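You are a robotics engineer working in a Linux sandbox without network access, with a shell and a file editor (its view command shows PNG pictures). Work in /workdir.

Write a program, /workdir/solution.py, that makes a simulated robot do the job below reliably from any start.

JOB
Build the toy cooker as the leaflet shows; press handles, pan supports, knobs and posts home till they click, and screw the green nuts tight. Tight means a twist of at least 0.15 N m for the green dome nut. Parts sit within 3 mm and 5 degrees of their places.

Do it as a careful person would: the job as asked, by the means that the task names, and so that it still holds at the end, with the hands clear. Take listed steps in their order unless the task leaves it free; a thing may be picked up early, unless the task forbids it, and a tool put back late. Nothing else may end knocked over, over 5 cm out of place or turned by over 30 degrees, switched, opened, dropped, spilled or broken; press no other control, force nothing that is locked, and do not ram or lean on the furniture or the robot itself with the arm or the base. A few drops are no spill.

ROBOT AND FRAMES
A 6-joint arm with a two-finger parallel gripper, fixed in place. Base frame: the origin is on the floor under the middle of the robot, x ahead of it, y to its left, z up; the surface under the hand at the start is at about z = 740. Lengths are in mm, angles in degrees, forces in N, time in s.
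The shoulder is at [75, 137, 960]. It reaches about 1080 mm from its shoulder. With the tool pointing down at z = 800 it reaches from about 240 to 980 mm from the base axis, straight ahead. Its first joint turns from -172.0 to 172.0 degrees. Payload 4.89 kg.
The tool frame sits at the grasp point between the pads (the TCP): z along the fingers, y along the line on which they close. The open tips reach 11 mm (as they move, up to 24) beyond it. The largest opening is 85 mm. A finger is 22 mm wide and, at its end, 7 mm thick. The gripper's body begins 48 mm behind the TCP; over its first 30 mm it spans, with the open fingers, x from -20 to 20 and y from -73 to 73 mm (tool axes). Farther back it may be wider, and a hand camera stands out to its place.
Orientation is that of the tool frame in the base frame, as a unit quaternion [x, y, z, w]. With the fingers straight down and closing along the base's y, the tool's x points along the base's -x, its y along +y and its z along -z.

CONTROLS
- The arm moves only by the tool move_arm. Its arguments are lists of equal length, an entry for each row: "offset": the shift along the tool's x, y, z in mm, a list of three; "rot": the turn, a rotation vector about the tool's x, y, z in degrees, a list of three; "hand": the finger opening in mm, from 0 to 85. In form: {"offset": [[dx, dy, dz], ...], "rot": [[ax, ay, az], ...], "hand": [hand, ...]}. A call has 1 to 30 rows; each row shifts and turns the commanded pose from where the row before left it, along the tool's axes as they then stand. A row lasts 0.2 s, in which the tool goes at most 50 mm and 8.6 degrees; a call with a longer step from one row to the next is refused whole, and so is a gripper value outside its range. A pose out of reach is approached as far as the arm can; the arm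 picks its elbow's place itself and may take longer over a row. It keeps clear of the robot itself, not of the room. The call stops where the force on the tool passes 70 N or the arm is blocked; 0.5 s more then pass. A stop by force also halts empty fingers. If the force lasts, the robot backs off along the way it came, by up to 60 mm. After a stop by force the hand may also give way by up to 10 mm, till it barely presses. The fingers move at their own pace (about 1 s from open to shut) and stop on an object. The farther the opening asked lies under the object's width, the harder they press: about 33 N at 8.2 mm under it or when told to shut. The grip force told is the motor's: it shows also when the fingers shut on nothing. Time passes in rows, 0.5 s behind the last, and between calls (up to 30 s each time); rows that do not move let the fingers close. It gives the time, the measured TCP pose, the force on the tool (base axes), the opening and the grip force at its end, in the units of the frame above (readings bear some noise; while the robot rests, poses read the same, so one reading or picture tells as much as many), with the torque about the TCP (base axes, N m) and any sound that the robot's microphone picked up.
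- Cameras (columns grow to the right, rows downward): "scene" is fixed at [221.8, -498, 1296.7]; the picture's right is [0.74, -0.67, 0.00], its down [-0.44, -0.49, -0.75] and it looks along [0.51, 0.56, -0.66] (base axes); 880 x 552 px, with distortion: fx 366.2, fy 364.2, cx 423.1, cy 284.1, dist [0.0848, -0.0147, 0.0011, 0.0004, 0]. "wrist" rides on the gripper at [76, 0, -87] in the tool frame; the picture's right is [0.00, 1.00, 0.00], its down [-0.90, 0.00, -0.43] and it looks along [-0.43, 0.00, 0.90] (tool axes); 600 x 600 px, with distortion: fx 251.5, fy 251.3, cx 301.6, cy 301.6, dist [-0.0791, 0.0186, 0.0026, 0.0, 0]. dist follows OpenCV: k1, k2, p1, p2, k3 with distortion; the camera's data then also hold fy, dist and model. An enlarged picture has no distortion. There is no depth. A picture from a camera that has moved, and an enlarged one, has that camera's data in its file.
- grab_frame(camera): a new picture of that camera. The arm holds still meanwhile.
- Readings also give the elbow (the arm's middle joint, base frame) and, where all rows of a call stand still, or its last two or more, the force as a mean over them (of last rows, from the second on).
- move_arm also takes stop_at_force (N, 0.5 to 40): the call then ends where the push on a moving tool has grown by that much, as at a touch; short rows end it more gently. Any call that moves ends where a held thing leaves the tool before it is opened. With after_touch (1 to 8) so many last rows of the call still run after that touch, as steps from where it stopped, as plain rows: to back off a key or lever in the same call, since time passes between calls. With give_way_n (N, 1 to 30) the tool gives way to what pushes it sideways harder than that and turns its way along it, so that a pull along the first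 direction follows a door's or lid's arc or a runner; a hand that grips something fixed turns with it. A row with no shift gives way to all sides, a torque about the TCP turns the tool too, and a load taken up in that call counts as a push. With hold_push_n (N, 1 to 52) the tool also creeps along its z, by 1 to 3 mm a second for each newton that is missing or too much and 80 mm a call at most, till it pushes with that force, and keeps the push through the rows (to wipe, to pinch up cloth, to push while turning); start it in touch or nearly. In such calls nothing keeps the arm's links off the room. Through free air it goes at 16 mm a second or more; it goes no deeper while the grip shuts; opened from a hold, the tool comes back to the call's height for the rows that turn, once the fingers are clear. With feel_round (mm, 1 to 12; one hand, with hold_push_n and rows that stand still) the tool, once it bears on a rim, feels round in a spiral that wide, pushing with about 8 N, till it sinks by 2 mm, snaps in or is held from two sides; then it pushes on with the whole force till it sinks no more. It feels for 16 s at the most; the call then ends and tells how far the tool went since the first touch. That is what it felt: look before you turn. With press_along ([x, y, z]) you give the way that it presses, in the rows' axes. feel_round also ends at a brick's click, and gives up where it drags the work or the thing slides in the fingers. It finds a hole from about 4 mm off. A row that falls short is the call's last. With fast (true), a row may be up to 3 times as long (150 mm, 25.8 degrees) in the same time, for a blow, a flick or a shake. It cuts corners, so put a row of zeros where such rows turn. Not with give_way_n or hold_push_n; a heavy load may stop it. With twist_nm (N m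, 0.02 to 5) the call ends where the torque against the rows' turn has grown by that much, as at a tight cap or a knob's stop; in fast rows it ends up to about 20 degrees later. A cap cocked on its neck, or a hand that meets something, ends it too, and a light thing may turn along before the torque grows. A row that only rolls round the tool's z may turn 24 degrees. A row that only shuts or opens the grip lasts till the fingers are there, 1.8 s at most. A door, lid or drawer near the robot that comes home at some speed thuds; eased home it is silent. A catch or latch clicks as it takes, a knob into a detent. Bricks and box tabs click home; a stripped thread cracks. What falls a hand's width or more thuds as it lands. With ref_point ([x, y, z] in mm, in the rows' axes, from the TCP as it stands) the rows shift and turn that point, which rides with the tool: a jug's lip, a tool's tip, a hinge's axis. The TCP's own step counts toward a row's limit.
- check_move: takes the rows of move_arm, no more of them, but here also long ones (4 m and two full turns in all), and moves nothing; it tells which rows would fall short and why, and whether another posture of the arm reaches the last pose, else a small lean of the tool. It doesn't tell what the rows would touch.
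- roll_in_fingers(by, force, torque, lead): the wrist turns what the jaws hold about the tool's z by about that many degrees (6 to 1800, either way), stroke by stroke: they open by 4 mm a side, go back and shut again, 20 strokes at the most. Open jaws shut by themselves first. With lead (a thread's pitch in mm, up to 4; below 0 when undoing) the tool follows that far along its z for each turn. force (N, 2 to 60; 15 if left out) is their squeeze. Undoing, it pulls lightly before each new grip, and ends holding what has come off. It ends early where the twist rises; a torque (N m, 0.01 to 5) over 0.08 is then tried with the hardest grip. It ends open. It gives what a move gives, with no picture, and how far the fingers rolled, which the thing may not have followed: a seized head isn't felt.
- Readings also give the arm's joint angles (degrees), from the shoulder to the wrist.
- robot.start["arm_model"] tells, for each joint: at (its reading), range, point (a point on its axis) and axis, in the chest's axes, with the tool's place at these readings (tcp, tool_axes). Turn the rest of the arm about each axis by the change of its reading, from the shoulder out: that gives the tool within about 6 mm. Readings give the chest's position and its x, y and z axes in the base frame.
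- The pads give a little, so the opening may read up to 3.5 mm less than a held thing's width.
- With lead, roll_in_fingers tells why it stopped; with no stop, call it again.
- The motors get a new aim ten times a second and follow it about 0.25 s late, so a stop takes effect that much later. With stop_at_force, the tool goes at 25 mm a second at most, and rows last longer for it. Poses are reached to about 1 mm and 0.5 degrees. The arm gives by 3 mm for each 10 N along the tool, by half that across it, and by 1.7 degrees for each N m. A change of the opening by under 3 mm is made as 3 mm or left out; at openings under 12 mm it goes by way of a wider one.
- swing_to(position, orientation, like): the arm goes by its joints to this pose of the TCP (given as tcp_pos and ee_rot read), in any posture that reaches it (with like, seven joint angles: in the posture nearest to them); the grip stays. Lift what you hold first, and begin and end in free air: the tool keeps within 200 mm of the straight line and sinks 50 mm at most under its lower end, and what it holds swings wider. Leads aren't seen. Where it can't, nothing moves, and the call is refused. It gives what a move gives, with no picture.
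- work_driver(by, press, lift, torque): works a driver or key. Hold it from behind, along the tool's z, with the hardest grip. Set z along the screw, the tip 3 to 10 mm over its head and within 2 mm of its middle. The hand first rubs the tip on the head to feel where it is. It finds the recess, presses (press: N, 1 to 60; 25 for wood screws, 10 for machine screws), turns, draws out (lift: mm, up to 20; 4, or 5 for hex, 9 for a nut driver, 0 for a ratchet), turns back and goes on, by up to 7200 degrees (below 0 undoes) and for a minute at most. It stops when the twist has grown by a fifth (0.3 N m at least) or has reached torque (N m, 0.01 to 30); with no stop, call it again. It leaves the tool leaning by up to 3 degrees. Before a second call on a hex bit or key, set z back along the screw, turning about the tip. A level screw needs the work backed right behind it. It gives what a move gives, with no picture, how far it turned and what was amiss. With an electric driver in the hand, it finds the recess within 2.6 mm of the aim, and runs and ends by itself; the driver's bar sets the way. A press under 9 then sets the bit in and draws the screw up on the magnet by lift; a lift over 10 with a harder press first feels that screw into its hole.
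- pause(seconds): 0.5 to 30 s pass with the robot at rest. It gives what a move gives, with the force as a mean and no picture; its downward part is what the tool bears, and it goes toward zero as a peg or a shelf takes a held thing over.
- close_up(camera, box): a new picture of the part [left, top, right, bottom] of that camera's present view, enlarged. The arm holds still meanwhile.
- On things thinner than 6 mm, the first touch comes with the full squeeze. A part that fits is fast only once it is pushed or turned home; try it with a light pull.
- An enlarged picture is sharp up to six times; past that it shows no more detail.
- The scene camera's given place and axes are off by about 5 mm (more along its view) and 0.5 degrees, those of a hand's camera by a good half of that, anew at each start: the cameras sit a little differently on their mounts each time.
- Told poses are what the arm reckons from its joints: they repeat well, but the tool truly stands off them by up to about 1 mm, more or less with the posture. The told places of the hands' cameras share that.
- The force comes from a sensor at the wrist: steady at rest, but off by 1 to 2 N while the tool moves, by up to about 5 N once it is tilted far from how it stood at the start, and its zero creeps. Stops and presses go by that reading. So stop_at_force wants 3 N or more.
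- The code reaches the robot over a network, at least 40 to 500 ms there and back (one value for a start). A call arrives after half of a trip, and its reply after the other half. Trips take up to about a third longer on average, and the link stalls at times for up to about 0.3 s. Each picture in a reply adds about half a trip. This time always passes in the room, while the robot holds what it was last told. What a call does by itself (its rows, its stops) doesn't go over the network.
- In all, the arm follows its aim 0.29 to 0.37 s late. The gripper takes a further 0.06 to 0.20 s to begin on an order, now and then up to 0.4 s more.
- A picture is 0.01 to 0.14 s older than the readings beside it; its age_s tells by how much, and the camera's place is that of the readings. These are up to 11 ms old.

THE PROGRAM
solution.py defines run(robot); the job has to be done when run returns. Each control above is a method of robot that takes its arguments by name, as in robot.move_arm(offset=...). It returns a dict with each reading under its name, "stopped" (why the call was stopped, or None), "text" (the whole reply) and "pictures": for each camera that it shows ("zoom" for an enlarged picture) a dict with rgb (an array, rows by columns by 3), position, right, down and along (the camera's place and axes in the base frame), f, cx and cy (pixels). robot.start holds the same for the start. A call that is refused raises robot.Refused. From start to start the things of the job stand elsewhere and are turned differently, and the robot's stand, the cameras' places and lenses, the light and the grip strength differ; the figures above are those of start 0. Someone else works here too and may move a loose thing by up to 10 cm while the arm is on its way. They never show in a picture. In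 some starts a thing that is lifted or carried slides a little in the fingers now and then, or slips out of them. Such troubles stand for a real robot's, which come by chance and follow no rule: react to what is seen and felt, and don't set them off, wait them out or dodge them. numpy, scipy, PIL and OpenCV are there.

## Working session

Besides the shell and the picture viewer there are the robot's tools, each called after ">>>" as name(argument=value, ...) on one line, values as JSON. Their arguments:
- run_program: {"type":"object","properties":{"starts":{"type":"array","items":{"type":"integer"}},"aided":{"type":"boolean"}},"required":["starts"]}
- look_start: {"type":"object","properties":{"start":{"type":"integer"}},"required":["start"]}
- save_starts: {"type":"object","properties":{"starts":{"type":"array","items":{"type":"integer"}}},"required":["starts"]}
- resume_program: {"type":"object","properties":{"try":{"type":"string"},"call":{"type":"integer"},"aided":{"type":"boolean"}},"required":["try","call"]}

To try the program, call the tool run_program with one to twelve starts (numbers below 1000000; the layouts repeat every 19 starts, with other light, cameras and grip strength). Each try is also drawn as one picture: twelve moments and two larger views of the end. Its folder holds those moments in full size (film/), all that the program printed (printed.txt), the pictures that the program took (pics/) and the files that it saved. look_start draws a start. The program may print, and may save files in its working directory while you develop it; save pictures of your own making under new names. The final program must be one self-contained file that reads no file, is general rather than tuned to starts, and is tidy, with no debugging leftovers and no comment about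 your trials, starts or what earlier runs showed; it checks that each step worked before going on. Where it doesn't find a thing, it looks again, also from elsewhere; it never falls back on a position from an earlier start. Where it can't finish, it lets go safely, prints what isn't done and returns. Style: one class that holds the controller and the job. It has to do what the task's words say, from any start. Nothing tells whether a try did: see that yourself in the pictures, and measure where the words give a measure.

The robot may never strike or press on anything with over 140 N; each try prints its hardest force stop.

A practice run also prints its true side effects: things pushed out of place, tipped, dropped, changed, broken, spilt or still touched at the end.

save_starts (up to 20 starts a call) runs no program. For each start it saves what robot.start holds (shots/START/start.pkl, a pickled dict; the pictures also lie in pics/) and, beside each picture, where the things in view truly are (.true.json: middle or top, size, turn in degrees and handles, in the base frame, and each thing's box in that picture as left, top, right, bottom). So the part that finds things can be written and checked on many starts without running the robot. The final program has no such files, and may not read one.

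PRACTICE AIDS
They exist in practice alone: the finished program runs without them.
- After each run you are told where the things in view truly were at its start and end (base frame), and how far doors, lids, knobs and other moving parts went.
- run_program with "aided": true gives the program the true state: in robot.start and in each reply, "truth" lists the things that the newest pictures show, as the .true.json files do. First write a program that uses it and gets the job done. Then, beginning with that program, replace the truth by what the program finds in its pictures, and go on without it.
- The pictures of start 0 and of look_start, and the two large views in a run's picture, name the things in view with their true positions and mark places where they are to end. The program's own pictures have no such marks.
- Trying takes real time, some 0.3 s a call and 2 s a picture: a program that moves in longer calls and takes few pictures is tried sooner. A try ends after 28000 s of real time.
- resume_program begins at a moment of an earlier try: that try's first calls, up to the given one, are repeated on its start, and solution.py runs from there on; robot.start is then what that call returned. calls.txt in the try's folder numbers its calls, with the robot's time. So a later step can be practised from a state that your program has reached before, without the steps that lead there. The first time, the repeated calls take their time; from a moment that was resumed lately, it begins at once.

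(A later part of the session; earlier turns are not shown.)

```bash
cd /workdir; cat src/30_arm* src/40_vision*
```

```text
class Setback(Exception):
    """A step did not work as meant; it may work when tried again."""


class CookerBuilder:
    """The controller and the job."""

    def __init__(self, robot):
        self.robot = robot
        self.now = robot.start
        self.aim = self.tool()
        self.opening = 85.0
        self.held = None
        self.clicks = 0
        self.things = []
        self.lost = None
        self.tours = 0
        self.surveyed = False
        self.unsure = False
        self.table = None
        self.table_z = 740.0
        self.table_colour = np.zeros(3, np.float32)
        self.lens = robot.start["pictures"]["wrist"]
        self.mounts = [inverse(self.aim) @ self.told_camera(self.lens)]
        self.mount = self.mounts[0]
        self.mount_error = np.eye(4)
        self.clouds = {}
        self.read_arm_model(robot.start["arm_model"])

    # ------------------------------------------------------------------------------- kinematics

    def read_arm_model(self, model):
        point, axis = np.array(model["point"]), np.array(model["axis"])
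        side = axis[1]
        flat = point - np.outer(point @ side, side)
        self.shoulder = np.array(self.now["chest position"]) + point[0]
        self.side_offset = (point[5] - point[0]) @ side
        self.upper_arm, self.forearm = (np.linalg.norm(flat[b] - flat[a]) for a, b in ((1, 3), (3, 4)))
        self.wrist_length = abs((point[6] - point[4]) @ axis[5])
        self.hand_length = (np.array(model["tcp"]) - point[5]) @ axis[6]
        self.joint_range = np.array(model["range"])[[0, 1, 3, 4, 5, 6]] + [4, -4]
        self.joint_range[2, 0] = 12
        self.joint_range[4] = 25, 155

    def joints_for(self, T, slack=0.0):
        """The six joint angles for a tool pose, or None if it is out of reach."""
        x, z = T[:3, 0], T[:3, 2]
        w = T[:3, 3] - self.hand_length * z - self.shoulder
        if np.hypot(w[0], w[1]) < self.side_offset + 60:
            return None
        base = np.arctan2(w[1], w[0]) - np.arcsin(self.side_offset / np.hypot(w[0], w[1]))
        out = np.array([np.cos(base), np.sin(base), 0])
        side = np.array([-out[1], out[0], 0])
        lean = np.arctan2(z @ out, -z[2])
        back = -np.cos(lean) * out - np.sin(lean) * UP
        c = w + self.wrist_length * back
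        r, h, a, b = c @ out, c[2], self.upper_arm, self.forearm
        bend = (r * r + h * h - a * a - b * b) / (2 * a * b)
        if abs(bend) > 1 + slack / 100:
            return None
        bend = np.clip(bend, -1, 1)
        elbow = np.arccos(bend)
        lift = np.arctan2(r, h) - np.arctan2(b * np.sin(elbow), a + b * bend)
        q = np.degrees([base, lift, elbow, lift + elbow + lean, np.arccos(np.clip(z @ side, -1, 1)),
                        np.arctan2(-T[:3, 1] @ back, x @ back)])
        low, high = self.joint_range.T
        return q if np.all((q >= low - slack) & (q <= high + slack)) else None

    def frames_at(self, q):
        """The poses of the elbow, the first wrist joint and the tool."""
        elbow = pose(*self.shoulder, yaw=q[0], pitch=q[1]) @ pose(z=self.upper_arm, pitch=q[2])
        wrist = elbow @ pose(z=self.forearm, pitch=-q[3])
        tool = (wrist @ pose(self.wrist_length, self.side_offset, roll=90 - q[4]) @ DOWN
                @ pose(z=self.hand_length, yaw=q[5]))
        return elbow, wrist, tool

    # -------------------------------------------------------------------------------- clearance

    FACES = np.r_[lathe([(1, 0)], sides=12), [UP, -UP], lathe([(0.9, 0.436)], sides=4)]

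    @staticmethod
    def cloud(shape, spacing=9.0):
        """Points spread over the solids of a shape."""
        points = []
        for solid in shape:
            c = solid.corners
            c = c[np.random.default_rng(0).permutation(len(c))[:24]]
            a, b = np.triu_indices(len(c), 1)
            t = np.linspace(0, 1, int(np.ptp(c, axis=0).max() / spacing) + 2)[:, None, None]
            p = (c[a] * t + c[b] * (1 - t)).reshape(-1, 3)
            points += [c, p[np.unique(np.floor(p / spacing), axis=0, return_index=True)[1]]]
        return np.concatenate(points)

    def hand_cloud(self, opening):
        key = round(opening)
        if key not in self.clouds:
            hand = hand_shape(key)
            self.clouds[key] = np.r_[self.cloud(hand[:2], 5), self.cloud(hand[2:], 14)]
        return self.clouds[key]

    def part_cloud(self, name):
        if name not in self.clouds:
            self.clouds[name] = self.cloud(KINDS[name].shape)
        return self.clouds[name]

    def others(self, *but):
        return [thing for thing in self.things if not any(thing is other for other in but)]

    def faces(self, name):
        """For each solid of a thing, how far it reaches in each of the directions FACES."""
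        if ("faces", name) not in self.clouds:
            self.clouds["faces", name] = np.array([(s.corners @ self.FACES.T).max(0) for s in bulk(name)])
        return self.clouds["faces", name]

    def gap(self, points, thing, close=False):
        """Each point's distance from a thing, up to 70. In close work, room over its top counts
        for more, since heights are known best."""
        gaps, faces = np.full(len(points), 70.0), self.faces(thing.name)
        heights = carry(inverse(thing.pose), points) @ self.FACES.T
        near = (heights - faces.max(0)).max(1) < 70
        beyond = heights[near, None] - faces
        if close:
            beyond[..., 12] = self.headroom(beyond[..., 12])
        gaps[near] = np.minimum(beyond.max(2).min(1), 70)
        return gaps

    @staticmethod
    def headroom(height):
        return np.where(height > 0, 12 * height, height)

    def distance(self, points, ignore=(), close=False):
        """Each point's distance from the nearest thing or wall, up to 70."""
        nearest = np.full(len(points), 70.0)
        if self.table is not None:
            local = carry(inverse(self.table.pose), points)
            nearest = np.minimum(nearest, self.table.half[0] - local[:, 0])
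            nearest = np.minimum(nearest, self.table.half[1] + 70 - abs(local[:, 1]))
        low, high = points.min(0), points.max(0)
        for thing in self.others(*ignore):
            away = np.linalg.norm(thing.pose[:3, 3] - np.clip(thing.pose[:3, 3], low, high))
            if away < KINDS[thing.name].radius + 70:
                nearest = np.minimum(nearest, self.gap(points, thing, close))
        return nearest

    def clearance(self, T, opening, ignore=(), load=False, close=False):
        """The room round the arm and hand (and its load) at a pose; -inf if out of reach."""
        q = self.joints_for(T)
        if q is None:
            return -np.inf
        hand = carry(T, self.hand_cloud(opening))
        behind = (hand - T[:3, 3]) @ T[:3, 2] < -30
        tips, housings = hand[~behind], hand[behind]
        if load and self.held:
            tips = np.r_[tips, carry(T @ self.held.pose, self.part_cloud(self.held.name))]
        elbow, wrist, _ = self.frames_at(q)
        links = np.r_[carry(T, np.linspace([0, 0, -200], [0, 0, -self.hand_length - 25], 3)),
                      carry(wrist, np.linspace([0, -25, 0], [0, self.side_offset, 0], 5)),
                      carry(wrist, np.linspace([-25, self.side_offset, 0], [70, self.side_offset, 0], 4)),
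                      carry(elbow, np.linspace([0, 7, 90], [0, 7, self.forearm], 9))]
        arm = min(self.distance(links).min(), links[:, 2].min() - self.table_z)
        return min(self.distance(tips, ignore, close).min(), self.distance(housings, ignore).min(),
                   self.headroom(tips[:, 2].min() - self.table_z), housings[:, 2].min() - self.table_z,
                   arm - 44 if arm < 70 else 70)

    # ----------------------------------------------------------------------------------- motion

    def tool(self):
        """The tool's pose as last read."""
        T = pose(*self.now["tcp_pos"])
        T[:3, :3] = Rotation.from_quat(self.now["ee_rot"]).as_matrix()
        return T

    def call(self, control, **arguments):
        """Uses a control, listens for clicks and notes when the load is lost."""
        self.now = getattr(self.robot, control)(**arguments)
        self.clicks += "snap" in self.now["text"]
        held = self.held
        if held and ("left the tool" in self.now["text"] or not self.grips(held.hold)):
            self.held, self.aim = None, self.tool()
            self.lost = self.thing(held.name, self.aim @ held.pose)
            raise Setback(f"the {held.name} slipped out of the fingers")
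        return self.now

    def grips(self, hold):
        return self.now["grip_width"] > max(hold.width - 7.5, 1.5)

    def send(self, path, still=2, **options):
        """Goes through the poses of a path, a row each; tells why it was stopped, if it was."""
        path = list(path) or [self.aim]
        path += path[-1:] * still
        for first in range(0, len(path), 30):
            batch = path[first:first + 30]
            rows = np.array([untwist(inverse(a) @ b) for a, b in zip([self.aim] + batch, batch)])
            rows = np.round(rows, 5) + 0.0
            self.call("move_arm", offset=rows[:, :3].tolist(), rot=rows[:, 3:].tolist(),
                      hand=[float(self.opening)] * len(rows), **options)
            self.aim = batch[-1]
            if self.now["stopped"] or "hold_push_n" in options or "give_way_n" in options:
                self.aim = self.tool()
            if self.now["stopped"]:
                return self.now["stopped"]
        return None

    @staticmethod
    def line(A, B, step=40.0):
        v = untwist(inverse(A) @ B)
        n = int(max(np.linalg.norm(v[:3]) / step, np.linalg.norm(v[3:]) / 7.5)) + 1
        return [A @ twist(v * (i + 1) / n) for i in range(n)]

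    def move(self, T, step=40.0, **options):
        return self.send(self.line(self.aim, T, step), **options)

    def arc(self, A, B, step):
        """The path on which the joints turn evenly."""
        qa, qb = self.joints_for(A, slack=12), self.joints_for(B, slack=12)
        if qa is None or qb is None:
            raise Setback("a pose is out of reach")
        for n in itertools.count(len(self.line(A, B, step))):
            path = [self.frames_at(qa + (qb - qa) * (i + 1) / n)[2] for i in range(n)]
            gaps = np.array([apart(a, b) for a, b in zip([A] + path, path)])
            if gaps[:, 0].max() <= step + 4 and gaps[:, 1].max() <= 8:
                return path

    def raised(self, T, z, pull=0.0):
        """T at the height z, drawn toward the shoulder by pull or as the reach demands."""
        inward = (self.shoulder - T[:3, 3]) * [1, 1, 0]
        for more in range(0, 240, 15):
            S = shifted(T, (z - T[2, 3]) * UP + (pull + more) * inward / np.linalg.norm(inward))
            if self.joints_for(S) is not None:
                break
        return S

    def route(self, A, B, step):
        """A path from A to B over what is in the way. A load is carried low, so that it would not
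        fall far; the empty hand goes high."""
        def room(T):
            return self.clearance(T, self.opening, load=True)

        ends = min(room(A), room(B))
        far = np.linalg.norm((A - B)[:2, 3]) > 70
        wanted = 24.0 if far else np.clip(ends - 2, 4, 24)
        lowest = self.table_z + (190 if far and not self.held else 42)
        points = self.hand_cloud(self.opening)
        if self.held:
            points = np.r_[points, carry(self.held.pose, self.part_cloud(self.held.name))]
        across, best, best_room = [A] + self.arc(A, B, step), None, -np.inf
        for pull in (0, 50, 120):
            heights = []
            for T in across:
                floor = max(min(A[2, 3], B[2, 3]), lowest - (points @ T[2, :3]).min())
                rooms = {}
                for z in floor + np.arange(0, 320, 12):
                    rooms[z] = room(self.raised(T, z, pull))
                    if rooms[z] >= wanted:
                        break
                heights.append(max(rooms, key=rooms.get))
            heights[0], heights[-1] = max(heights[0], A[2, 3]), max(heights[-1], B[2, 3])
            rows = np.arange(len(across))
            slope = 0.9 * step * np.maximum(abs(rows - rows[:, None]) - (3 if far else 1), 0)
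            stops = [self.raised(T, z, pull) for T, z in zip(across, (heights - slope).max(1))]
            path = [T for a, b in zip([A] + stops, stops + [B]) if max(apart(a, b)) > 0.01
                    for T in self.line(a, b, 48)]
            least = min(map(room, path), default=ends)
            if least > best_room:
                best, best_room = path, least
            if least >= min(ends - 3, wanted - 8):
                break
        if best_room < min(ends - 3, 4):
            raise Setback("no free way for the arm")
        return best

    def travel(self, T):
        """Goes to a pose in free air."""
        if apart(self.aim, self.tool())[0] > 2:
            self.aim = self.tool()
        if self.send(self.route(self.aim, T, 30.0 if self.held else 40.0), still=3):
            raise Setback("the arm was stopped on its way")

    def trim(self, T, within=0.5, lever=30.0):
        """Corrects the aim till the tool, and what lies a lever's length from it, reads as being
        where the pose T has it."""
        for _ in range(7):
            miss = untwist(shifted(self.tool(), -T[:3, 3]) @ inverse(shifted(T, -T[:3, 3])))
            swing = lever * np.radians(abs(miss[5]))
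            if np.linalg.norm(miss[:3] * [1, 1, 0.3]) + swing / 2 < within and max(abs(miss[3:])) < within:
                break
            error = untwist(inverse(self.tool()) @ T)
            self.move(self.aim @ twist(error * (1.0 if np.linalg.norm(error[:3]) > 1.5 else 0.6)))

    def set_fingers(self, opening):
        self.opening = float(np.clip(opening, 0, 85))
        self.send([], still=3)
        for _ in range(4):
            before = self.now["grip_width"]
            if abs(before - self.opening) < 1.5:
                break
            self.send([], still=1)
            if abs(self.now["grip_width"] - before) < 0.3:
                break

    # --------------------------------------------------------------------------------- pictures

    @staticmethod
    def told_camera(picture):
        T = pose(*picture["position"])
        axes = np.array([picture["right"], picture["down"], picture["along"]]).T
        T[:3, :3] = Rotation.from_matrix(axes).as_matrix()
        return T

    def view_of(self, picture):
        """A hand camera picture without distortion, with its colours against the table's."""
        rgb = np.asarray(picture["rgb"], np.float32)
        K = np.array([[picture["f"], 0, picture["cx"]],
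                      [0, picture.get("fy", picture["f"]), picture["cy"]], [0, 0, 1]])
        if np.any(picture.get("dist", 0)):
            rgb = cv2.undistort(rgb, K, np.asarray(picture["dist"], float))
        rgb = cv2.GaussianBlur(rgb, (0, 0), 0.7)
        log = np.log(rgb + 12)
< truncated lines 321-330 >
...w_of(self.robot.grab_frame(camera="wrist")["pictures"]["wrist"])

    def close_view(self, points, margin):
        """An enlarged picture that holds these points and so many mm round them."""
        lens = self.lens
        local = carry(inverse(self.tool() @ self.mount @ self.mount_error), points)
        local[:, 2] = np.maximum(local[:, 2], 20)
        ray = np.clip(local[:, :2] / local[:, 2:], -1.4, 1.4)
        r2 = (ray ** 2).sum(1, keepdims=True)
        uv = ray * (1 + lens["dist"][0] * r2 + lens["dist"][1] * r2 ** 2) * lens["f"]
        uv += lens["cx"], lens["cy"]
        pad, size = margin * lens["f"] / local[:, 2:], lens["rgb"].shape[0]
        low, high = np.clip((uv - pad).min(0), 0, size), np.clip((uv + pad).max(0), 0, size)
        side = int(np.clip((high - low).max(), size / 6, size))
        if side > 0.85 * size:
            return self.wide_view()
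        left, top = np.clip((low + high - side) / 2, 0, size - side).astype(int).tolist()
        reply = self.robot.close_up(camera="wrist", box=[left, top, left + side, top + side])
        return self.view_of(reply["pictures"]["zoom"])

    def camera(self, view):
        return view.told @ self.mount_error

    def tool_in(self, view):
        return view.told @ inverse(self.mount)

    def project(self, view, points):
        local = carry(inverse(self.camera(view)), points)
        return (local @ view.K.T)[..., :2] / np.maximum(local[..., 2:], 5)

    def silhouette(self, view, T, shape, shrink=1):
        """The pixels that a shape fills, in a picture made smaller by a factor."""
        mask = np.zeros(np.array(view.rgb.shape[:2]) // shrink, np.uint8)
        to_camera = inverse(self.camera(view)) @ T
        for solid in shape:
            local = carry(to_camera, solid.corners)
            local = local[local[:, 2] > 5]
            if len(local) > 2:
                uv = (local @ view.K.T)[:, :2] / local[:, 2:] / shrink
                cv2.fillConvexPoly(mask, cv2.convexHull(np.round(uv * 4).astype(np.int32)), 1, shift=2)
        return mask

    def cover(self, view, bodies=(), load=True):
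        """The pixels that the hand, its load and these (pose, shape) pairs may fill."""
        tool = self.tool_in(view)
        bodies = [(tool, hand_shape(view.opening)[:6]), *bodies]
        if load and view.load:
            bodies.append((tool @ view.load.pose, KINDS[view.load.name].shape))
        mask = np.max([self.silhouette(view, T, shape) for T, shape in bodies], axis=0)
        grow = 2 * int(view.K[0, 0] / 250 + 1) + 1
        return cv2.dilate(mask, np.ones((grow, grow), np.uint8)) > 0

    def maskers(self, paint, z, ignore=()):
        """The known solids that may hide something at the level z, or be taken for its paint."""
        alike = ("white", "steel") if paint in ("white", "steel") else (paint,)
        return [(t.pose, [s for s in bulk(t.name) if s.paint in alike or t.name == "panel"
                          or carry(t.pose, s.corners)[:, 2].max() > z]) for t in self.others(*ignore)]

    def hidden(self, eye, points, ignore=()):
        """Which of the points the known things hide from an eye."""
        ray = eye - points
        starts = points + 2.5 * ray / np.linalg.norm(ray, axis=1, keepdims=True)
        hidden = np.zeros(len(points), bool)
        for thing in self.others(*ignore):
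            heights = carry(inverse(thing.pose), np.r_[[eye], starts]) @ self.FACES.T
            faces = self.faces(thing.name) + 1
            faces = faces[~(heights.min(0) > faces).any(1)]
            rise = (heights[0] - heights[1:])[:, None] + 1e-9
            t = (faces - heights[1:, None]) / rise
            enter = np.where(rise < 0, t, 0).max(2, initial=0)
            hidden |= (enter < np.where(rise > 0, t, 1).min(2, initial=1)).any(1)
        return hidden

    @staticmethod
    def painted(view, paint):
        return PAINTS[paint][0](*np.moveaxis(view.tint, 2, 0))

    # -------------------------------------------------------------- finding things, to a few mm

    def plan_view(self, views, paint, z, corner, size, step, hidden=()):
        """A map of the level z from above: the share of the pictures that show a paint there."""
        x, y = np.meshgrid(*[corner[i] + step * np.arange(int(size[i] / step)) for i in (0, 1)])
        grid = np.dstack([x, y, np.full(x.shape, z)])
        total, weights = np.zeros(x.shape), np.full(x.shape, 1e-6)
        for view in views:
            uv = self.project(view, grid).astype(np.float32)
            layers = np.dstack([self.painted(view, paint), ~self.cover(view, hidden)]).astype(np.float32)
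            seen = cv2.remap(layers, uv, None, cv2.INTER_LINEAR)
            ray = grid - self.camera(view)[:3, 3]
            weight = seen[..., 1] * (ray[..., 2] ** 2 / (ray ** 2).sum(2)) ** 5
            total += weight * seen[..., 0]
            weights += weight
        return (total / weights).astype(np.float32)

    @staticmethod
    def template(name, T, step):
        """What a thing looks like on the map: plus where it is, minus round it."""
        shape = [s for s in KINDS[name].shape if not s.mark or s.mark * T[2, 2] > 0.5]
        if name == "leaflet":
            shape = solids("white", box(0, 40, -210, 210, 0, 0))
        band = 20 if name in ("body", "leaflet", "block") else 9
        flat = [carry(T, s.corners)[:, :2] / step for s in shape]
        half = (np.abs(np.concatenate(flat)).max(0) + band / step + 1).astype(int)
        layers = np.zeros((3, 2 * half[1] + 1, 2 * half[0] + 1), np.uint8)
        for solid, corners in zip(shape, flat):
            layer = 0 if solid.paint == KINDS[name].paint else 1 if solid.paint in ("hole", "any") else 2
            hull = cv2.convexHull(np.round((corners + half) * 8).astype(np.int32))
            cv2.fillConvexPoly(layers[layer], hull, 1, shift=3)
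        own, holes, other = layers > 0
        outside = ndimage.distance_transform_edt(~(own | other)) * step
        minus = holes | ((outside > band / 3) & (outside <= band))
        plus = own & ~holes
        if name == "leaflet":
            ahead = np.moveaxis(np.indices(own.shape)[::-1], 0, 2) - half
            minus &= ahead @ T[:2, 0] * step < 20
        return (plus / plus.sum() - minus / minus.sum()).astype(np.float32)

    def spot(self, views, name, rests, most, level=0.0, region=None, ignore=()):
        """The likeliest places of a kind of thing that lies in one of these ways, so high over the
        table: (score, pose) pairs."""
        what = KINDS[name]
        corner, size = region or self.table_region()
        step = 4.0 if what.span > 200 else 2.0
        top = carry(rests[0].pose, what.corners)[:, 2].max()
        z = self.table_z + level + {"body": 60, "leaflet": 0, "sink": 26}.get(name, 0.65 * top)
        chart = self.plan_view(views, what.paint, z, corner, size, step,
                               self.maskers(what.paint, self.table_z + level + 4, ignore))
        rows, columns = np.indices(chart.shape)
        spots = np.dstack([corner[0] + columns * step, corner[1] + rows * step, 0 * rows])
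        chart *= self.on_table(spots, -40 if name in ("body", "leaflet") else 8)
        options = []
        for rest in rests:
            turn = what.turn if abs(rest.pose[2, 2]) > 0.9 else 360
            yaws = np.arange(0, turn or 1, 3 if what.span > 200 else 7.5)
            if name == "leaflet":
                yaws = yaw_of(self.table.pose) + np.arange(-30, 31, 2)
            options += [pose(yaw=yaw) @ rest.pose for yaw in yaws]
        best, choice = np.full(chart.shape, -1, np.float32), np.zeros(chart.shape, int)
        for i, T in enumerate(options):
            score = cv2.filter2D(chart, -1, self.template(name, T, step), borderType=cv2.BORDER_CONSTANT)
            choice[score > best] = i
            best = np.maximum(best, score)
        best = cv2.GaussianBlur(best, (0, 0), 1.0)
        found = []
        while len(found) < most and best.max() > 0.15:
            row, column = np.unravel_index(best.argmax(), best.shape)
            place = pose(*spots[row, column, :2], self.table_z + level)
            found.append((float(best[row, column]), place @ options[choice[row, column]]))
            cv2.circle(best, (int(column), int(row)), int(max(0.6 * what.span, 25) / step), -1, -1)
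        return found

    # ------------------------------------------------- fitting outlines, to a fraction of a mm

    def outline(self, view, shape, T, cover, ignore):
        """Points on the visible outline of a shape: where they are on it, their pixels, the
        outward normals there and the numbers of their paints."""
        eye, to_camera = self.camera(view)[:3, 3], inverse(self.camera(view)) @ T
        height = carry(inverse(T), eye)[2]
        shape = [s for s in shape if s.mark * (height - s.corners[:, 2].mean()) >= 0]
        pixels = [self.project(view, carry(T, s.corners)).astype(np.float32) for s in shape]
        hulls = [cv2.convexHull(p, returnPoints=False)[:, 0] for p in pixels]
        sides = []
        for p, hull in zip(pixels, hulls):
            edge = p[np.roll(hull, -1)] - p[hull]
            length = np.linalg.norm(edge, axis=1) + 1e-6
            sides.append((p[hull], length, edge[:, ::-1] * [1, -1] / length[:, None]))
        found = [np.zeros((0, 8))]
        for k, (solid, hull, (_, length, normals)) in enumerate(zip(shape, hulls, sides)):
            run = np.r_[0, np.cumsum(length)]
            at = np.linspace(0, run[-1], int(np.clip(run[-1] / 4, 8, 500)), endpoint=False) + 0.3
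            i = np.clip(np.searchsorted(run, at) - 1, 0, len(hull) - 1)
            t = np.clip((at - run[i]) / length[i], 0, 1)[:, None]
            a, b = solid.corners[hull[i]], solid.corners[np.roll(hull, -1)[i]]
            depth = [np.maximum(carry(to_camera, c)[:, 2:], 5) for c in (a, b)]
            points = a + (b - a) * t * depth[0] / (t * depth[0] + (1 - t) * depth[1])
            uv = self.project(view, carry(T, points))
            keep = np.all((uv > 5) & (uv < np.array(cover.shape[::-1]) - 6), axis=1)
            keep[keep] = ~cover[uv[keep, 1].astype(int), uv[keep, 0].astype(int)]
            for m, (start, _, out) in enumerate(sides):
                if m != k and not solid.mark and not shape[m].mark:
                    beyond = (uv @ out.T - (start * out).sum(1)).max(1)
                    keep &= beyond > (0.5 if m < k else -0.5)
            paint = np.full(len(uv), list(PAINTS).index(solid.paint))
            found.append(np.c_[points, uv, normals[i], paint][keep])
        found = np.concatenate(found)
        found = found[~self.hidden(eye, carry(T, found[:, :3]), ignore)]
        return found[:, :3], found[:, 3:5], found[:, 5:7], found[:, 7].astype(int)

    @staticmethod
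    def edges(view, uv, normals, paints, reach):
        """How far along each normal the nearest fitting edge lies, and whether there is one.
        Where a thing is seen against its own colour, any sharp edge fits."""
        s, row = np.arange(-reach - 3, reach + 3.01, 0.5), np.arange(len(uv))
        xy = (uv[:, None] + normals[:, None] * s[None, :, None]).astype(np.float32)
        rgb, tint = (cv2.remap(image, xy, None, cv2.INTER_LINEAR, borderMode=cv2.BORDER_REPLICATE)
                     for image in (view.rgb, view.tint))
        slope = np.linalg.norm(ndimage.gaussian_filter1d(rgb, 1.5, axis=1, order=1), axis=2)
        colour = (tint * CHANGES[paints, None]).sum(2)
        drop = -9 * ndimage.gaussian_filter1d(colour, 3, axis=1, order=1)
        alike = np.array([bears(*tint[:, -1].T) for bears, _ in PAINTS.values()])[paints, row]
        drop = np.where(alike[:, None] & (slope > 1.2), np.maximum(drop, 0.3), drop)
        strength = slope * np.clip(drop, 0, 0.6)
        peaks = (strength >= np.roll(strength, 1, 1)) & (strength >= np.roll(strength, -1, 1))
        k = np.argmax(strength * peaks * np.exp(-(s / reach) ** 2) * (abs(s) <= reach), axis=1)
        k = np.clip(k, 1, len(s) - 2)
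        a, b, c = strength[row, k - 1], strength[row, k], strength[row, k + 1]
        offset = s[k] + np.clip(0.25 * (a - c) / np.minimum(a - 2 * b + c, -1e-6), -0.5, 0.5)
        return offset, (abs(s[k]) <= reach) & (drop[row, k] > 0.15) & (slope[row, k] > 0.7)

    def fit(self, views, name, T, spread, reaches, ignore=(), axes=None):
        """Moves a thing till its outline lies on the pictures' edges. spread tells how far it may
        be off along and about the axes (0: not at all), reaches how far to look for edges. Gives
        the pose, the share of the outline that was found (in the level direction where it is
        least), and found less missed points as worth."""
        frame = shifted(np.eye(4), carry(T, KINDS[name].middle)) if axes is None else axes
        free = np.flatnonzero(spread)
        stiffness = np.r_[np.asarray(spread, float)[free], 0.15] ** -2
        local, v = inverse(frame) @ T, np.zeros(6)
        covers = [self.cover(view, load=axes is None) for view in views]
        for reach in np.repeat(reaches, 2):
            T = frame @ twist(v) @ local
            nudged = [frame @ twist(v + 0.01 * np.eye(6)[i]) @ local for i in free]
            rows = [np.zeros((0, len(free) + 4))]
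            for view, cover in zip(views, covers):
                points, uv, normals, paints = self.outline(view, KINDS[name].shape, T, cover, ignore)
                if len(points):
                    scale = view.K[0, 0] / np.median(carry(inverse(self.camera(view)) @ T, points)[:, 2])
                    pixels = np.clip(reach * scale, 2, 80)
                    offset, good = self.edges(view, uv, normals, paints, pixels)
                    slopes = [((self.project(view, carry(S, points)) - uv) * normals).sum(1) / 0.01
                              for S in nudged]
                    rows.append(np.column_stack([good, offset, np.full(len(uv), pixels), *slopes,
                                                 np.full(len(uv), scale)]))
            data = np.concatenate(rows)
            good, offset, pixels, J = data[:, 0] > 0, data[:, 1], data[:, 2], data[:, 3:]
            if good.sum() < 12:
                return SimpleNamespace(pose=T, share=0.0, worth=-len(good))
            change = np.zeros(len(stiffness))
            for _ in range(6):
                weight = 0.05 * good / (1 + ((offset - J @ change) / np.maximum(pixels / 4, 0.7)) ** 2) ** 2
                change = np.linalg.solve((J.T * weight) @ J + np.diag(stiffness),
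                                         (J.T * weight) @ offset - np.r_[v[free], 0] * stiffness)
            v[free] += change[:-1]
        found = good & (abs(offset - J @ change) < 0.7 * pixels)
        sway = J[:, :2] / J[:, -1:]
        shares = np.linalg.eigvals(np.linalg.solve(sway.T @ sway + 0.3 * np.eye(2), sway[found].T @ sway[found]))
        return SimpleNamespace(pose=frame @ twist(v) @ local, share=float(shares.real.min()),
                               worth=int(2 * found.sum() - len(found)))
```

```bash
cd /workdir; sed -n 15,35p src/40_vision.py; cat src/50_survey.py
```

```text
                      [0, picture.get("fy", picture["f"]), picture["cy"]], [0, 0, 1]])
        if np.any(picture.get("dist", 0)):
            rgb = cv2.undistort(rgb, K, np.asarray(picture["dist"], float))
        rgb = cv2.GaussianBlur(rgb, (0, 0), 0.7)
        log = np.log(rgb + 12)
        tint = np.dstack([log[..., 0] - log[..., 1], log[..., 2] - log[..., 1], log.mean(2)])
        view = SimpleNamespace(rgb=rgb, tint=tint - self.table_colour, K=K, told=self.told_camera(picture),
                               opening=self.now["grip_width"], load=self.held)
        self.mounts.append(inverse(self.tool()) @ view.told)
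        first = self.mounts[0]
        self.mount = first @ twist(np.mean([untwist(inverse(first) @ M) for M in self.mounts], 0))
        return view

    def wide_view(self):
        return self.view_of(self.robot.grab_frame(camera="wrist")["pictures"]["wrist"])

    def close_view(self, points, margin):
        """An enlarged picture that holds these points and so many mm round them."""
        lens = self.lens
        local = carry(inverse(self.tool() @ self.mount @ self.mount_error), points)
        local[:, 2] = np.maximum(local[:, 2], 20)

    # ----------------------------------------------------------------- what is known of the room

    def find(self, name):
        return next((thing for thing in self.things if thing.name == name), None)

    @staticmethod
    def thing(name, T, host=None, seat=None):
        """A thing at a pose, with the way in which it rests there. It moves with its host."""
        what = KINDS[name]
        poses = T @ what.twins
        level = poses[:, 2, :3] @ np.array([rest.pose[2, :3] for rest in what.rests]).T
        twin, rest = np.unravel_index(level.round(6).argmax(), level.shape)
        return SimpleNamespace(name=name, pose=poses[twin], rest=what.rests[rest], host=host,
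                               seat=seat, clicked=False, examined=False)

    @staticmethod
    def footing(thing):
        """The frame under a thing in which its grips are given."""
        return thing.pose @ inverse(thing.rest.pose)

    def riders(self, host):
        return [thing for thing in self.things if thing.host is host]

    def shift(self, thing, T):
        """Notes a new pose for a thing, and with it for those that it bears."""
        for rider in self.riders(thing):
            rider.pose = T @ inverse(thing.pose) @ rider.pose
        thing.pose = T

    def missing(self, name):
        return KINDS[name].count - sum(thing.name == name for thing in self.things)

    def on_table(self, points, margin):
        return np.all(abs(carry(inverse(self.table.pose), points)[..., :2])
                      < self.table.half - margin, axis=-1)

    def table_region(self):
        corners = carry(self.table.pose, slab(*(2 * self.table.half + 60), 0, 0))[:, :2]
        return corners.min(0), np.ptp(corners, axis=0)

    # ----------------------------------------------------------------------------------- survey

    def tour(self):
        """Pictures of the whole table from two rows of places high over it, other ones each time."""
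        shift = (0, 45, -45)[self.tours % 3]
        self.tours += 1
        self.opening, views = 85.0, []
        for x, y, lean in ((540, -400, 0), (540, -30, 0), (540, 340, 0),
                           (770, 330, 15), (770, -30, 10), (770, -400, 15)):
            self.travel(pose(x - abs(shift), y + shift, self.table_z + 330, pitch=-lean) @ DOWN)
            views.append(self.wide_view())
        return views

    def learn_table(self, views):
        """Takes the table's colour, the commonest ahead of the robot, and its outline."""
        x, y = np.meshgrid(np.arange(520, 940, 8.0), np.arange(-560, 480, 8.0))
        grid = np.c_[x.ravel(), y.ravel(), np.full(x.size, self.table_z)]
        tints = []
        for view in views:
            uv = self.project(view, grid).astype(int)
            uv = uv[np.all((uv >= 0) & (uv < view.rgb.shape[0]), axis=1)]
            tints.append(view.tint[uv[:, 1], uv[:, 0]][~self.cover(view)[uv[:, 1], uv[:, 0]]])
        tints = np.concatenate(tints)
        colour = np.median(tints, axis=0)
        for radius in (0.2, 0.15, 0.1, 0.1, 0.07, 0.07):
            colour = np.median(tints[np.linalg.norm((tints - colour)[:, :2], axis=1) < radius], axis=0)
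        self.table_colour = self.table_colour + colour.astype(np.float32)
        for view in views:
            view.tint = view.tint - colour.astype(np.float32)
        corner, step = np.array([150.0, -1000.0]), 6.0
        chart = self.plan_view(views, "table", self.table_z, corner, (1300, 2000), step)
        labels, _ = ndimage.label(ndimage.binary_opening(chart > 0.5, iterations=2))
        sizes = np.bincount(labels.ravel(), minlength=2)
        sizes[0] = 0
        if sizes.max() < 2000:
            raise Setback("the table is not in sight")
        rows, columns = np.nonzero(sizes[labels] > 0.15 * sizes.max())
        spots = corner + step * np.c_[columns, rows]
        middle, size, angle = cv2.minAreaRect(spots.astype(np.float32))
        turns = round(angle / 90)
        self.table = SimpleNamespace(pose=pose(*middle, self.table_z, angle - 90 * turns),
                                     half=np.roll(size, turns) / 2)

    def settle(self, thing, views, T):
        """Fits a thing that is level, and taken to be near T, to the pictures. What it bears
        counts toward the fit's worth."""
        self.shift(thing, T)
        fit = self.fit(views, thing.name, T, [8, 8, 0, 0, 0, 8], (8, 4, 2), [thing])
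        self.shift(thing, fit.pose)
        for rider in self.riders(thing):
            fit.worth += self.fit(views, rider.name, rider.pose, [1, 1, 0, 0, 0, 0], (2,), [rider]).worth
        return fit

    def locate(self, fixture, views, known=True):
        """Takes anew where the body, the leaflet or the rack stands."""
        name = fixture.name
        region = (fixture.pose[:2, 3] - 330, (660, 660)) if known else None
        spots = self.spot(views, name, [fixture.rest], 2, region=region,
                          ignore=[fixture, *self.riders(fixture)])
        starts = [fixture.pose] * known + [T @ pose(yaw=yaw) for score, T in spots if score > 0.8 * spots[0][0]
                                           for yaw in ((0,) if name == "leaflet" else (0, 180))]
        before = fixture.pose
        fits = [self.settle(fixture, views, T) for T in starts]
        self.debug("locate", name, [round(s, 2) for s, _ in spots], [(f.pose[:2, 3].round(1).tolist(), round(float(yaw_of(f.pose)), 1), round(f.share, 2), f.worth) for f in fits])
        best = max(fits, key=lambda fit: fit.worth, default=None)
        seen = best is not None and max([best.share] + [score for score, _ in spots]) > 0.3
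        self.shift(fixture, best.pose if seen else before)
        return seen

    def chart_fixtures(self, views):
        self.things = []
        for name in FIXTURES:
            fixture = self.thing(name, np.eye(4))
            self.things.append(fixture)
            if name == "block":
                self.things += [self.thing(part, place, fixture) for part, place in RACKED]
            if not self.locate(fixture, views, known=False):
                raise Setback(f"the {name} is not in sight")

    def chart_parts(self, views):
        """Adds the loose parts that lie on the table in their usual ways."""
        for name in LOOSE:
            rests = KINDS[name].rests[:2 if name == "spout" else 1]
            spots = self.spot(views, name, rests, KINDS[name].count + 2)
            found = []
            for score, T in spots:
                if score > max(0.4, 0.6 * spots[0][0]):
                    thing = self.thing(name, T)
                    found.append((score + self.settle(thing, views, thing.pose).share, thing))
            found.sort(key=lambda pair: -pair[0])
            self.debug(name, [round(s, 2) for s, _ in spots], [(t.pose[:2, 3].round().tolist(), round(yaw_of(t.pose)), round(m, 2)) for m, t in found])
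            self.things += [thing for merit, thing in found[:KINDS[name].count] if merit > 0.75]

    def circle_body(self):
        """Pictures of the body from all round."""
        body = self.find("body")
        heading = self.joints_for(self.raised(shifted(DOWN, body.pose[:3, 3]), body.pose[2, 3] + 150))[0]
        views = []
        for yaw, lean in zip(range(-150, 151, 60), (0, 22, -15, 22, -15, 0)):
            for share in (1, 0.5, 0):
                T = (pose(*body.pose[:3, 3], yaw=heading + yaw, pitch=180 + share * lean)
                     @ pose(x=-70, z=-150))
                if self.clearance(T, self.opening) > 30:
                    self.travel(T)
                    views.append(self.wide_view())
                    break
        return views

    def calibrate(self, views):
        """Finds how the hand camera sits on its mount: so that all pictures agree on the body."""
        body = self.find("body")
        marks = np.concatenate([slab(300 * k, 190 * k, 0, 0)[::2] for k in (0.3, 0.8)])
        guesses = []
        for view in views:
            spots = self.spot([view], "body", [body.rest], 1, region=(body.pose[:2, 3] - 240, (480, 480)),
                              ignore=[body])
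            T = spots[0][1] if spots else body.pose
            ray = T[:3, 3] - self.camera(view)[:3, 3]
            guesses.append([shifted(T, share * ray) for share in (0, -0.05, 0.05)])
        for reaches in ((8, 4, 2), (3, 1.5, 1.0)):
            fits = [max((self.fit([view], "body", T, [6, 6, 8, 1.5, 1.5, 2], reaches, [body]) for T in starts),
                        key=lambda fit: fit.share) for view, starts in zip(views, guesses)]
            seen = [(view, self.project(view, carry(fit.pose, marks)))
                    for view, fit in zip(views, fits) if fit.share > 0.6]
            self.debug("calibration shares", [round(f.share, 2) for f in fits])
            if len(seen) < 4:
                raise Setback("the body is not where it was seen")

            def misfit(v):
                self.mount_error = twist(v[:6])
                points = carry(pose(*v[6:]), marks)
                return np.concatenate([(self.project(view, points) - uv).ravel() / 0.3
                                       for view, uv in seen] + [v[:6] / [3, 3, 8, 0.5, 0.5, 0.5]])

            start = np.r_[untwist(self.mount_error), body.pose[:3, 3], yaw_of(body.pose)]
            answer = least_squares(misfit, start, loss="soft_l1", f_scale=2.0).x
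            scatter = 0.3 * np.std(misfit(answer)[:-6])
            self.debug("mount", answer.round(2), "rms px", round(scatter, 2))
            if scatter > 1.5:
                raise Setback("the pictures of the body disagree")
            body.pose = pose(*answer[6:])
            guesses = [[body.pose]] * len(views)
        self.table_z = body.pose[2, 3] - body.rest.pose[2, 3]

    def survey(self):
        """Finds the table and the large things, calibrates the camera, then finds the parts."""
        self.mount_error = np.eye(4)
        views = self.tour()
        self.learn_table(views)
        self.chart_fixtures(views)
        self.calibrate(self.circle_body())
        body = self.find("body").pose
        self.chart_fixtures(views)
        moved = apart(body, self.find("body").pose)[0] > 5
        self.find("body").pose = body
        self.chart_parts(views)
        self.surveyed, self.unsure = True, moved or any(map(self.missing, KINDS))

    # ------------------------------------------------------------- looking for what has strayed

    def shows(self, views, thing):
        """Whether the pictures show a thing's paint where it is thought to be."""
        what, painted, filled = KINDS[thing.name], 0, 1e-6
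        for view in views:
            inside = self.silhouette(view, thing.pose, [s for s in what.shape if s.paint == what.paint]) > 0
            inside &= ~self.cover(view, self.maskers(None, self.table_z + 40, [thing]))
            painted, filled = painted + self.painted(view, what.paint)[inside].sum(), filled + inside.sum()
        self.debug("shows", thing.name, round(painted / filled, 2), round(filled))
        return painted > 0.55 * filled

    def look_round(self, point, span):
        """Enlarged pictures, from sides far apart, of what lies round a point."""
        poses = [pose(*point, yaw=yaw, pitch=lean) @ DOWN @ pose(yaw=roll) @ pose(x=-15, z=-95 - 0.45 * span)
                 for lean, yaws in ((0, 1), (18, 8), (36, 8)) for yaw in range(0, 360, 360 // yaws)
                 for roll in range(0, 360, 60)]
        poses = [T for T in poses if self.clearance(T, self.opening) > 25]
        eyes = np.array([carry(T, self.mount[:3, 3]) for T in poses]).reshape(-1, 3)
        ways = (eyes - point) / np.linalg.norm(eyes - point, axis=1, keepdims=True)
        ball = point + 0.25 * span * np.r_[lathe([(1, 0)], sides=6), [UP]]
        merit = (np.array([-self.hidden(eye, ball).mean() for eye in eyes]) - (ways[:, 2] < 0.72)
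                 - np.array([abs(self.joints_for(T)[5]) for T in poses]) / 900)
        novelty, views = 2 * ways[:, 2], []
        for _ in range(min(4, len(poses))):
            best = np.argmax(merit + novelty)
            novelty = np.minimum(novelty, np.linalg.norm(ways - ways[best], axis=1))
            self.travel(poses[best])
            views.append(self.close_view([point], 0.6 * span + 22))
        return views

    def likely_poses(self, views, name, T):
        """The poses in which a thing would best fill the patches of its paint round the pose T."""
        what, shrink = KINDS[name], 5
        own = [s for s in what.shape if s.paint == what.paint]
        centre = self.cloud(own).mean(0)
        point, patches, rays = carry(T, centre), [], []
        for view in views:
            z = carry(T, what.corners)[:, 2].min() + 8 if what.paint == "wood" else np.inf
            free = ~self.cover(view, self.maskers(what.paint, z))[::shrink, ::shrink]
            labels, _ = ndimage.label(self.painted(view, what.paint)[::shrink, ::shrink] & free)
            near = self.silhouette(view, pose(*point), solids(None, *tube([0 * UP] * 2, what.span / 2 + 8)), shrink)
            sizes = np.bincount(labels[near > 0], minlength=2)[1:]
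            if sizes.max() > 40:
                patch = np.isin(labels, 1 + np.flatnonzero(sizes > 0.25 * sizes.max()))
                pixel = np.r_[shrink * np.argwhere(patch).mean(0)[::-1], 1]
                way = self.camera(view)[:3, :3] @ np.linalg.solve(view.K, pixel)
                rays.append((np.eye(3) - np.outer(way, way) / (way @ way), self.camera(view)[:3, 3]))
                patches.append((view, patch, free))
        if len(rays) < 2:
            return []
        point = np.linalg.solve(sum(P for P, _ in rays) + 1e-3 * np.eye(3),
                                sum(P @ eye for P, eye in rays) + 1e-3 * point)

        def overlap(S):
            fills = [(self.silhouette(view, S, own, shrink) > 0) & free for view, _, free in patches]
            return sum((fill & patch).sum() / (fill | patch).sum() for fill, (_, patch, _) in zip(fills, patches))

        def best(turns, most):
            poses = [shifted(S, point - carry(S, centre)) for S in turns]
            return sorted(poses, key=overlap, reverse=True)[:most]

        tumbled = [twist(np.r_[0, 0, 0, v]) for v in Rotation.random(240, random_state=0).as_rotvec(degrees=True)]
        return (best(tumbled, 3) + [S for rest in what.rests
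                                    for S in best([pose(yaw=yaw) @ rest.pose for yaw in range(0, 360, 10)], 2)])

    def slots(self, name):
        """The free places that are meant for a kind of thing: (host, place) pairs."""
        return [(host, place) for host, places in ((self.find("body"), STEPS), (self.find("block"), RACKED))
                for part, place in places if part == name
                and not any(t.seat is place or t.name == name and self.slip(t, host.pose @ place)[0] < 10
                            for t in self.things)]

    @staticmethod
    def slip(thing, T):
        """How far a thing is off a pose: sideways, upward and in angle."""
        poses = inverse(T) @ thing.pose @ KINDS[thing.name].twins
        off = poses[np.trace(poses, axis1=1, axis2=2).argmax()]
        return np.linalg.norm(off[:2, 3]), off[2, 3], apart(np.eye(4), off)[1]

    def examine(self, name, T):
        """Looks closely for a thing near the pose T, however it lies, and notes it if it is there."""
        what = KINDS[name]
        views = self.look_round(carry(T, what.middle), what.span)
        slots = [(host, place) for host, place in self.slots(name) if apart(host.pose @ place, T)[0] < 80]
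        starts = [T] + [host.pose @ place for host, place in slots] + self.likely_poses(views, name, T)
        fits = [self.fit(views, name, S, [5, 5, 5, 12, 12, 12], (6, 3, 1.5)) for S in starts]
        self.debug("examine", name, [(round(f.share, 2), f.worth, round(float(f.pose[2, 2]), 2)) for f in fits])
        best = max(fits, key=lambda fit: fit.worth)
        best = self.fit(views, name, best.pose, [2, 2, 2, 4, 4, 4], (2, 1))
        self.record("examine", views, name, T, best.pose)
        if best.share < 0.35:
            return False
        thing = self.thing(name, best.pose)
        base = self.footing(thing)
        for z in (self.table_z, self.find("body").pose[2, 3]):
            if base[2, 2] > 0.99 and abs(base[2, 3] - z) < 3:
                thing.pose = pose(*base[:2, 3], z, yaw_of(base)) @ thing.rest.pose
        cloud = carry(thing.pose, self.part_cloud(name))
        for host in (self.find("body"), self.find("block")):
            if cloud[:, 2].min() > self.table_z + 3 and self.gap(cloud, host).min() < 15:
                thing.host = host
        for host, place in slots:
            aside, height, angle = self.slip(thing, host.pose @ place)
            if host.name == "body" and aside < 2.5 and angle < 5 and height < (7 if name == "nut" else 3):
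                thing.host, thing.seat = host, place
        thing.examined = True
        self.debug("found", name, thing.pose[:3, 3], "rest", [r is thing.rest for r in what.rests].index(True), "tilt", np.degrees(np.arccos(min(base[2, 2], 1))).round(1), "z", round(base[2, 3] - self.table_z, 1), "share", round(best.share, 2), thing.host and thing.host.name, thing.seat is not None)
        self.things.append(thing)
        return True

    def seek(self, name, views):
        """Examines the places where the pictures show something like a thing that is missing,
        and the one where it was last."""
        what, body = KINDS[name], self.find("body")
        spots = self.spot(views, name, what.rests[::-1], 3)
        spots += [(score, T) for score, T in
                  self.spot(views, name, what.rests[::-1], 2, body.pose[2, 3] - self.table_z,
                            (body.pose[:2, 3] - 220, (440, 440))) if self.gap(T[None, :3, 3], body)[0] < 25]
        if self.lost and self.lost.name == name:
            spots.append((0.5, self.lost.pose))
        spots += [(0.2, host.pose @ place) for host, place in self.slots(name) if what.paint == "wood"]
        spots.sort(key=lambda pair: -pair[0])
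        self.debug("seek", name, [(round(s, 2), T[:3, 3].round().tolist()) for s, T in spots])
        return any(self.examine(name, T) for _, T in spots[:4])

    def take_stock(self):
        """Looks whether everything is where it is thought to be, and seeks what is not."""
        views = self.tour()
        for name in FIXTURES:
            if not self.locate(self.find(name), views) and name == "body":
                raise Setback("the body is not in sight")
        self.things = [t for t in self.things if t.name in FIXTURES or t.host or t.name == "panel"
                       or self.shows(views, t)]
        for name in KINDS:
            while self.missing(name) and self.seek(name, views):
                pass
        self.lost, self.unsure = None, False
```

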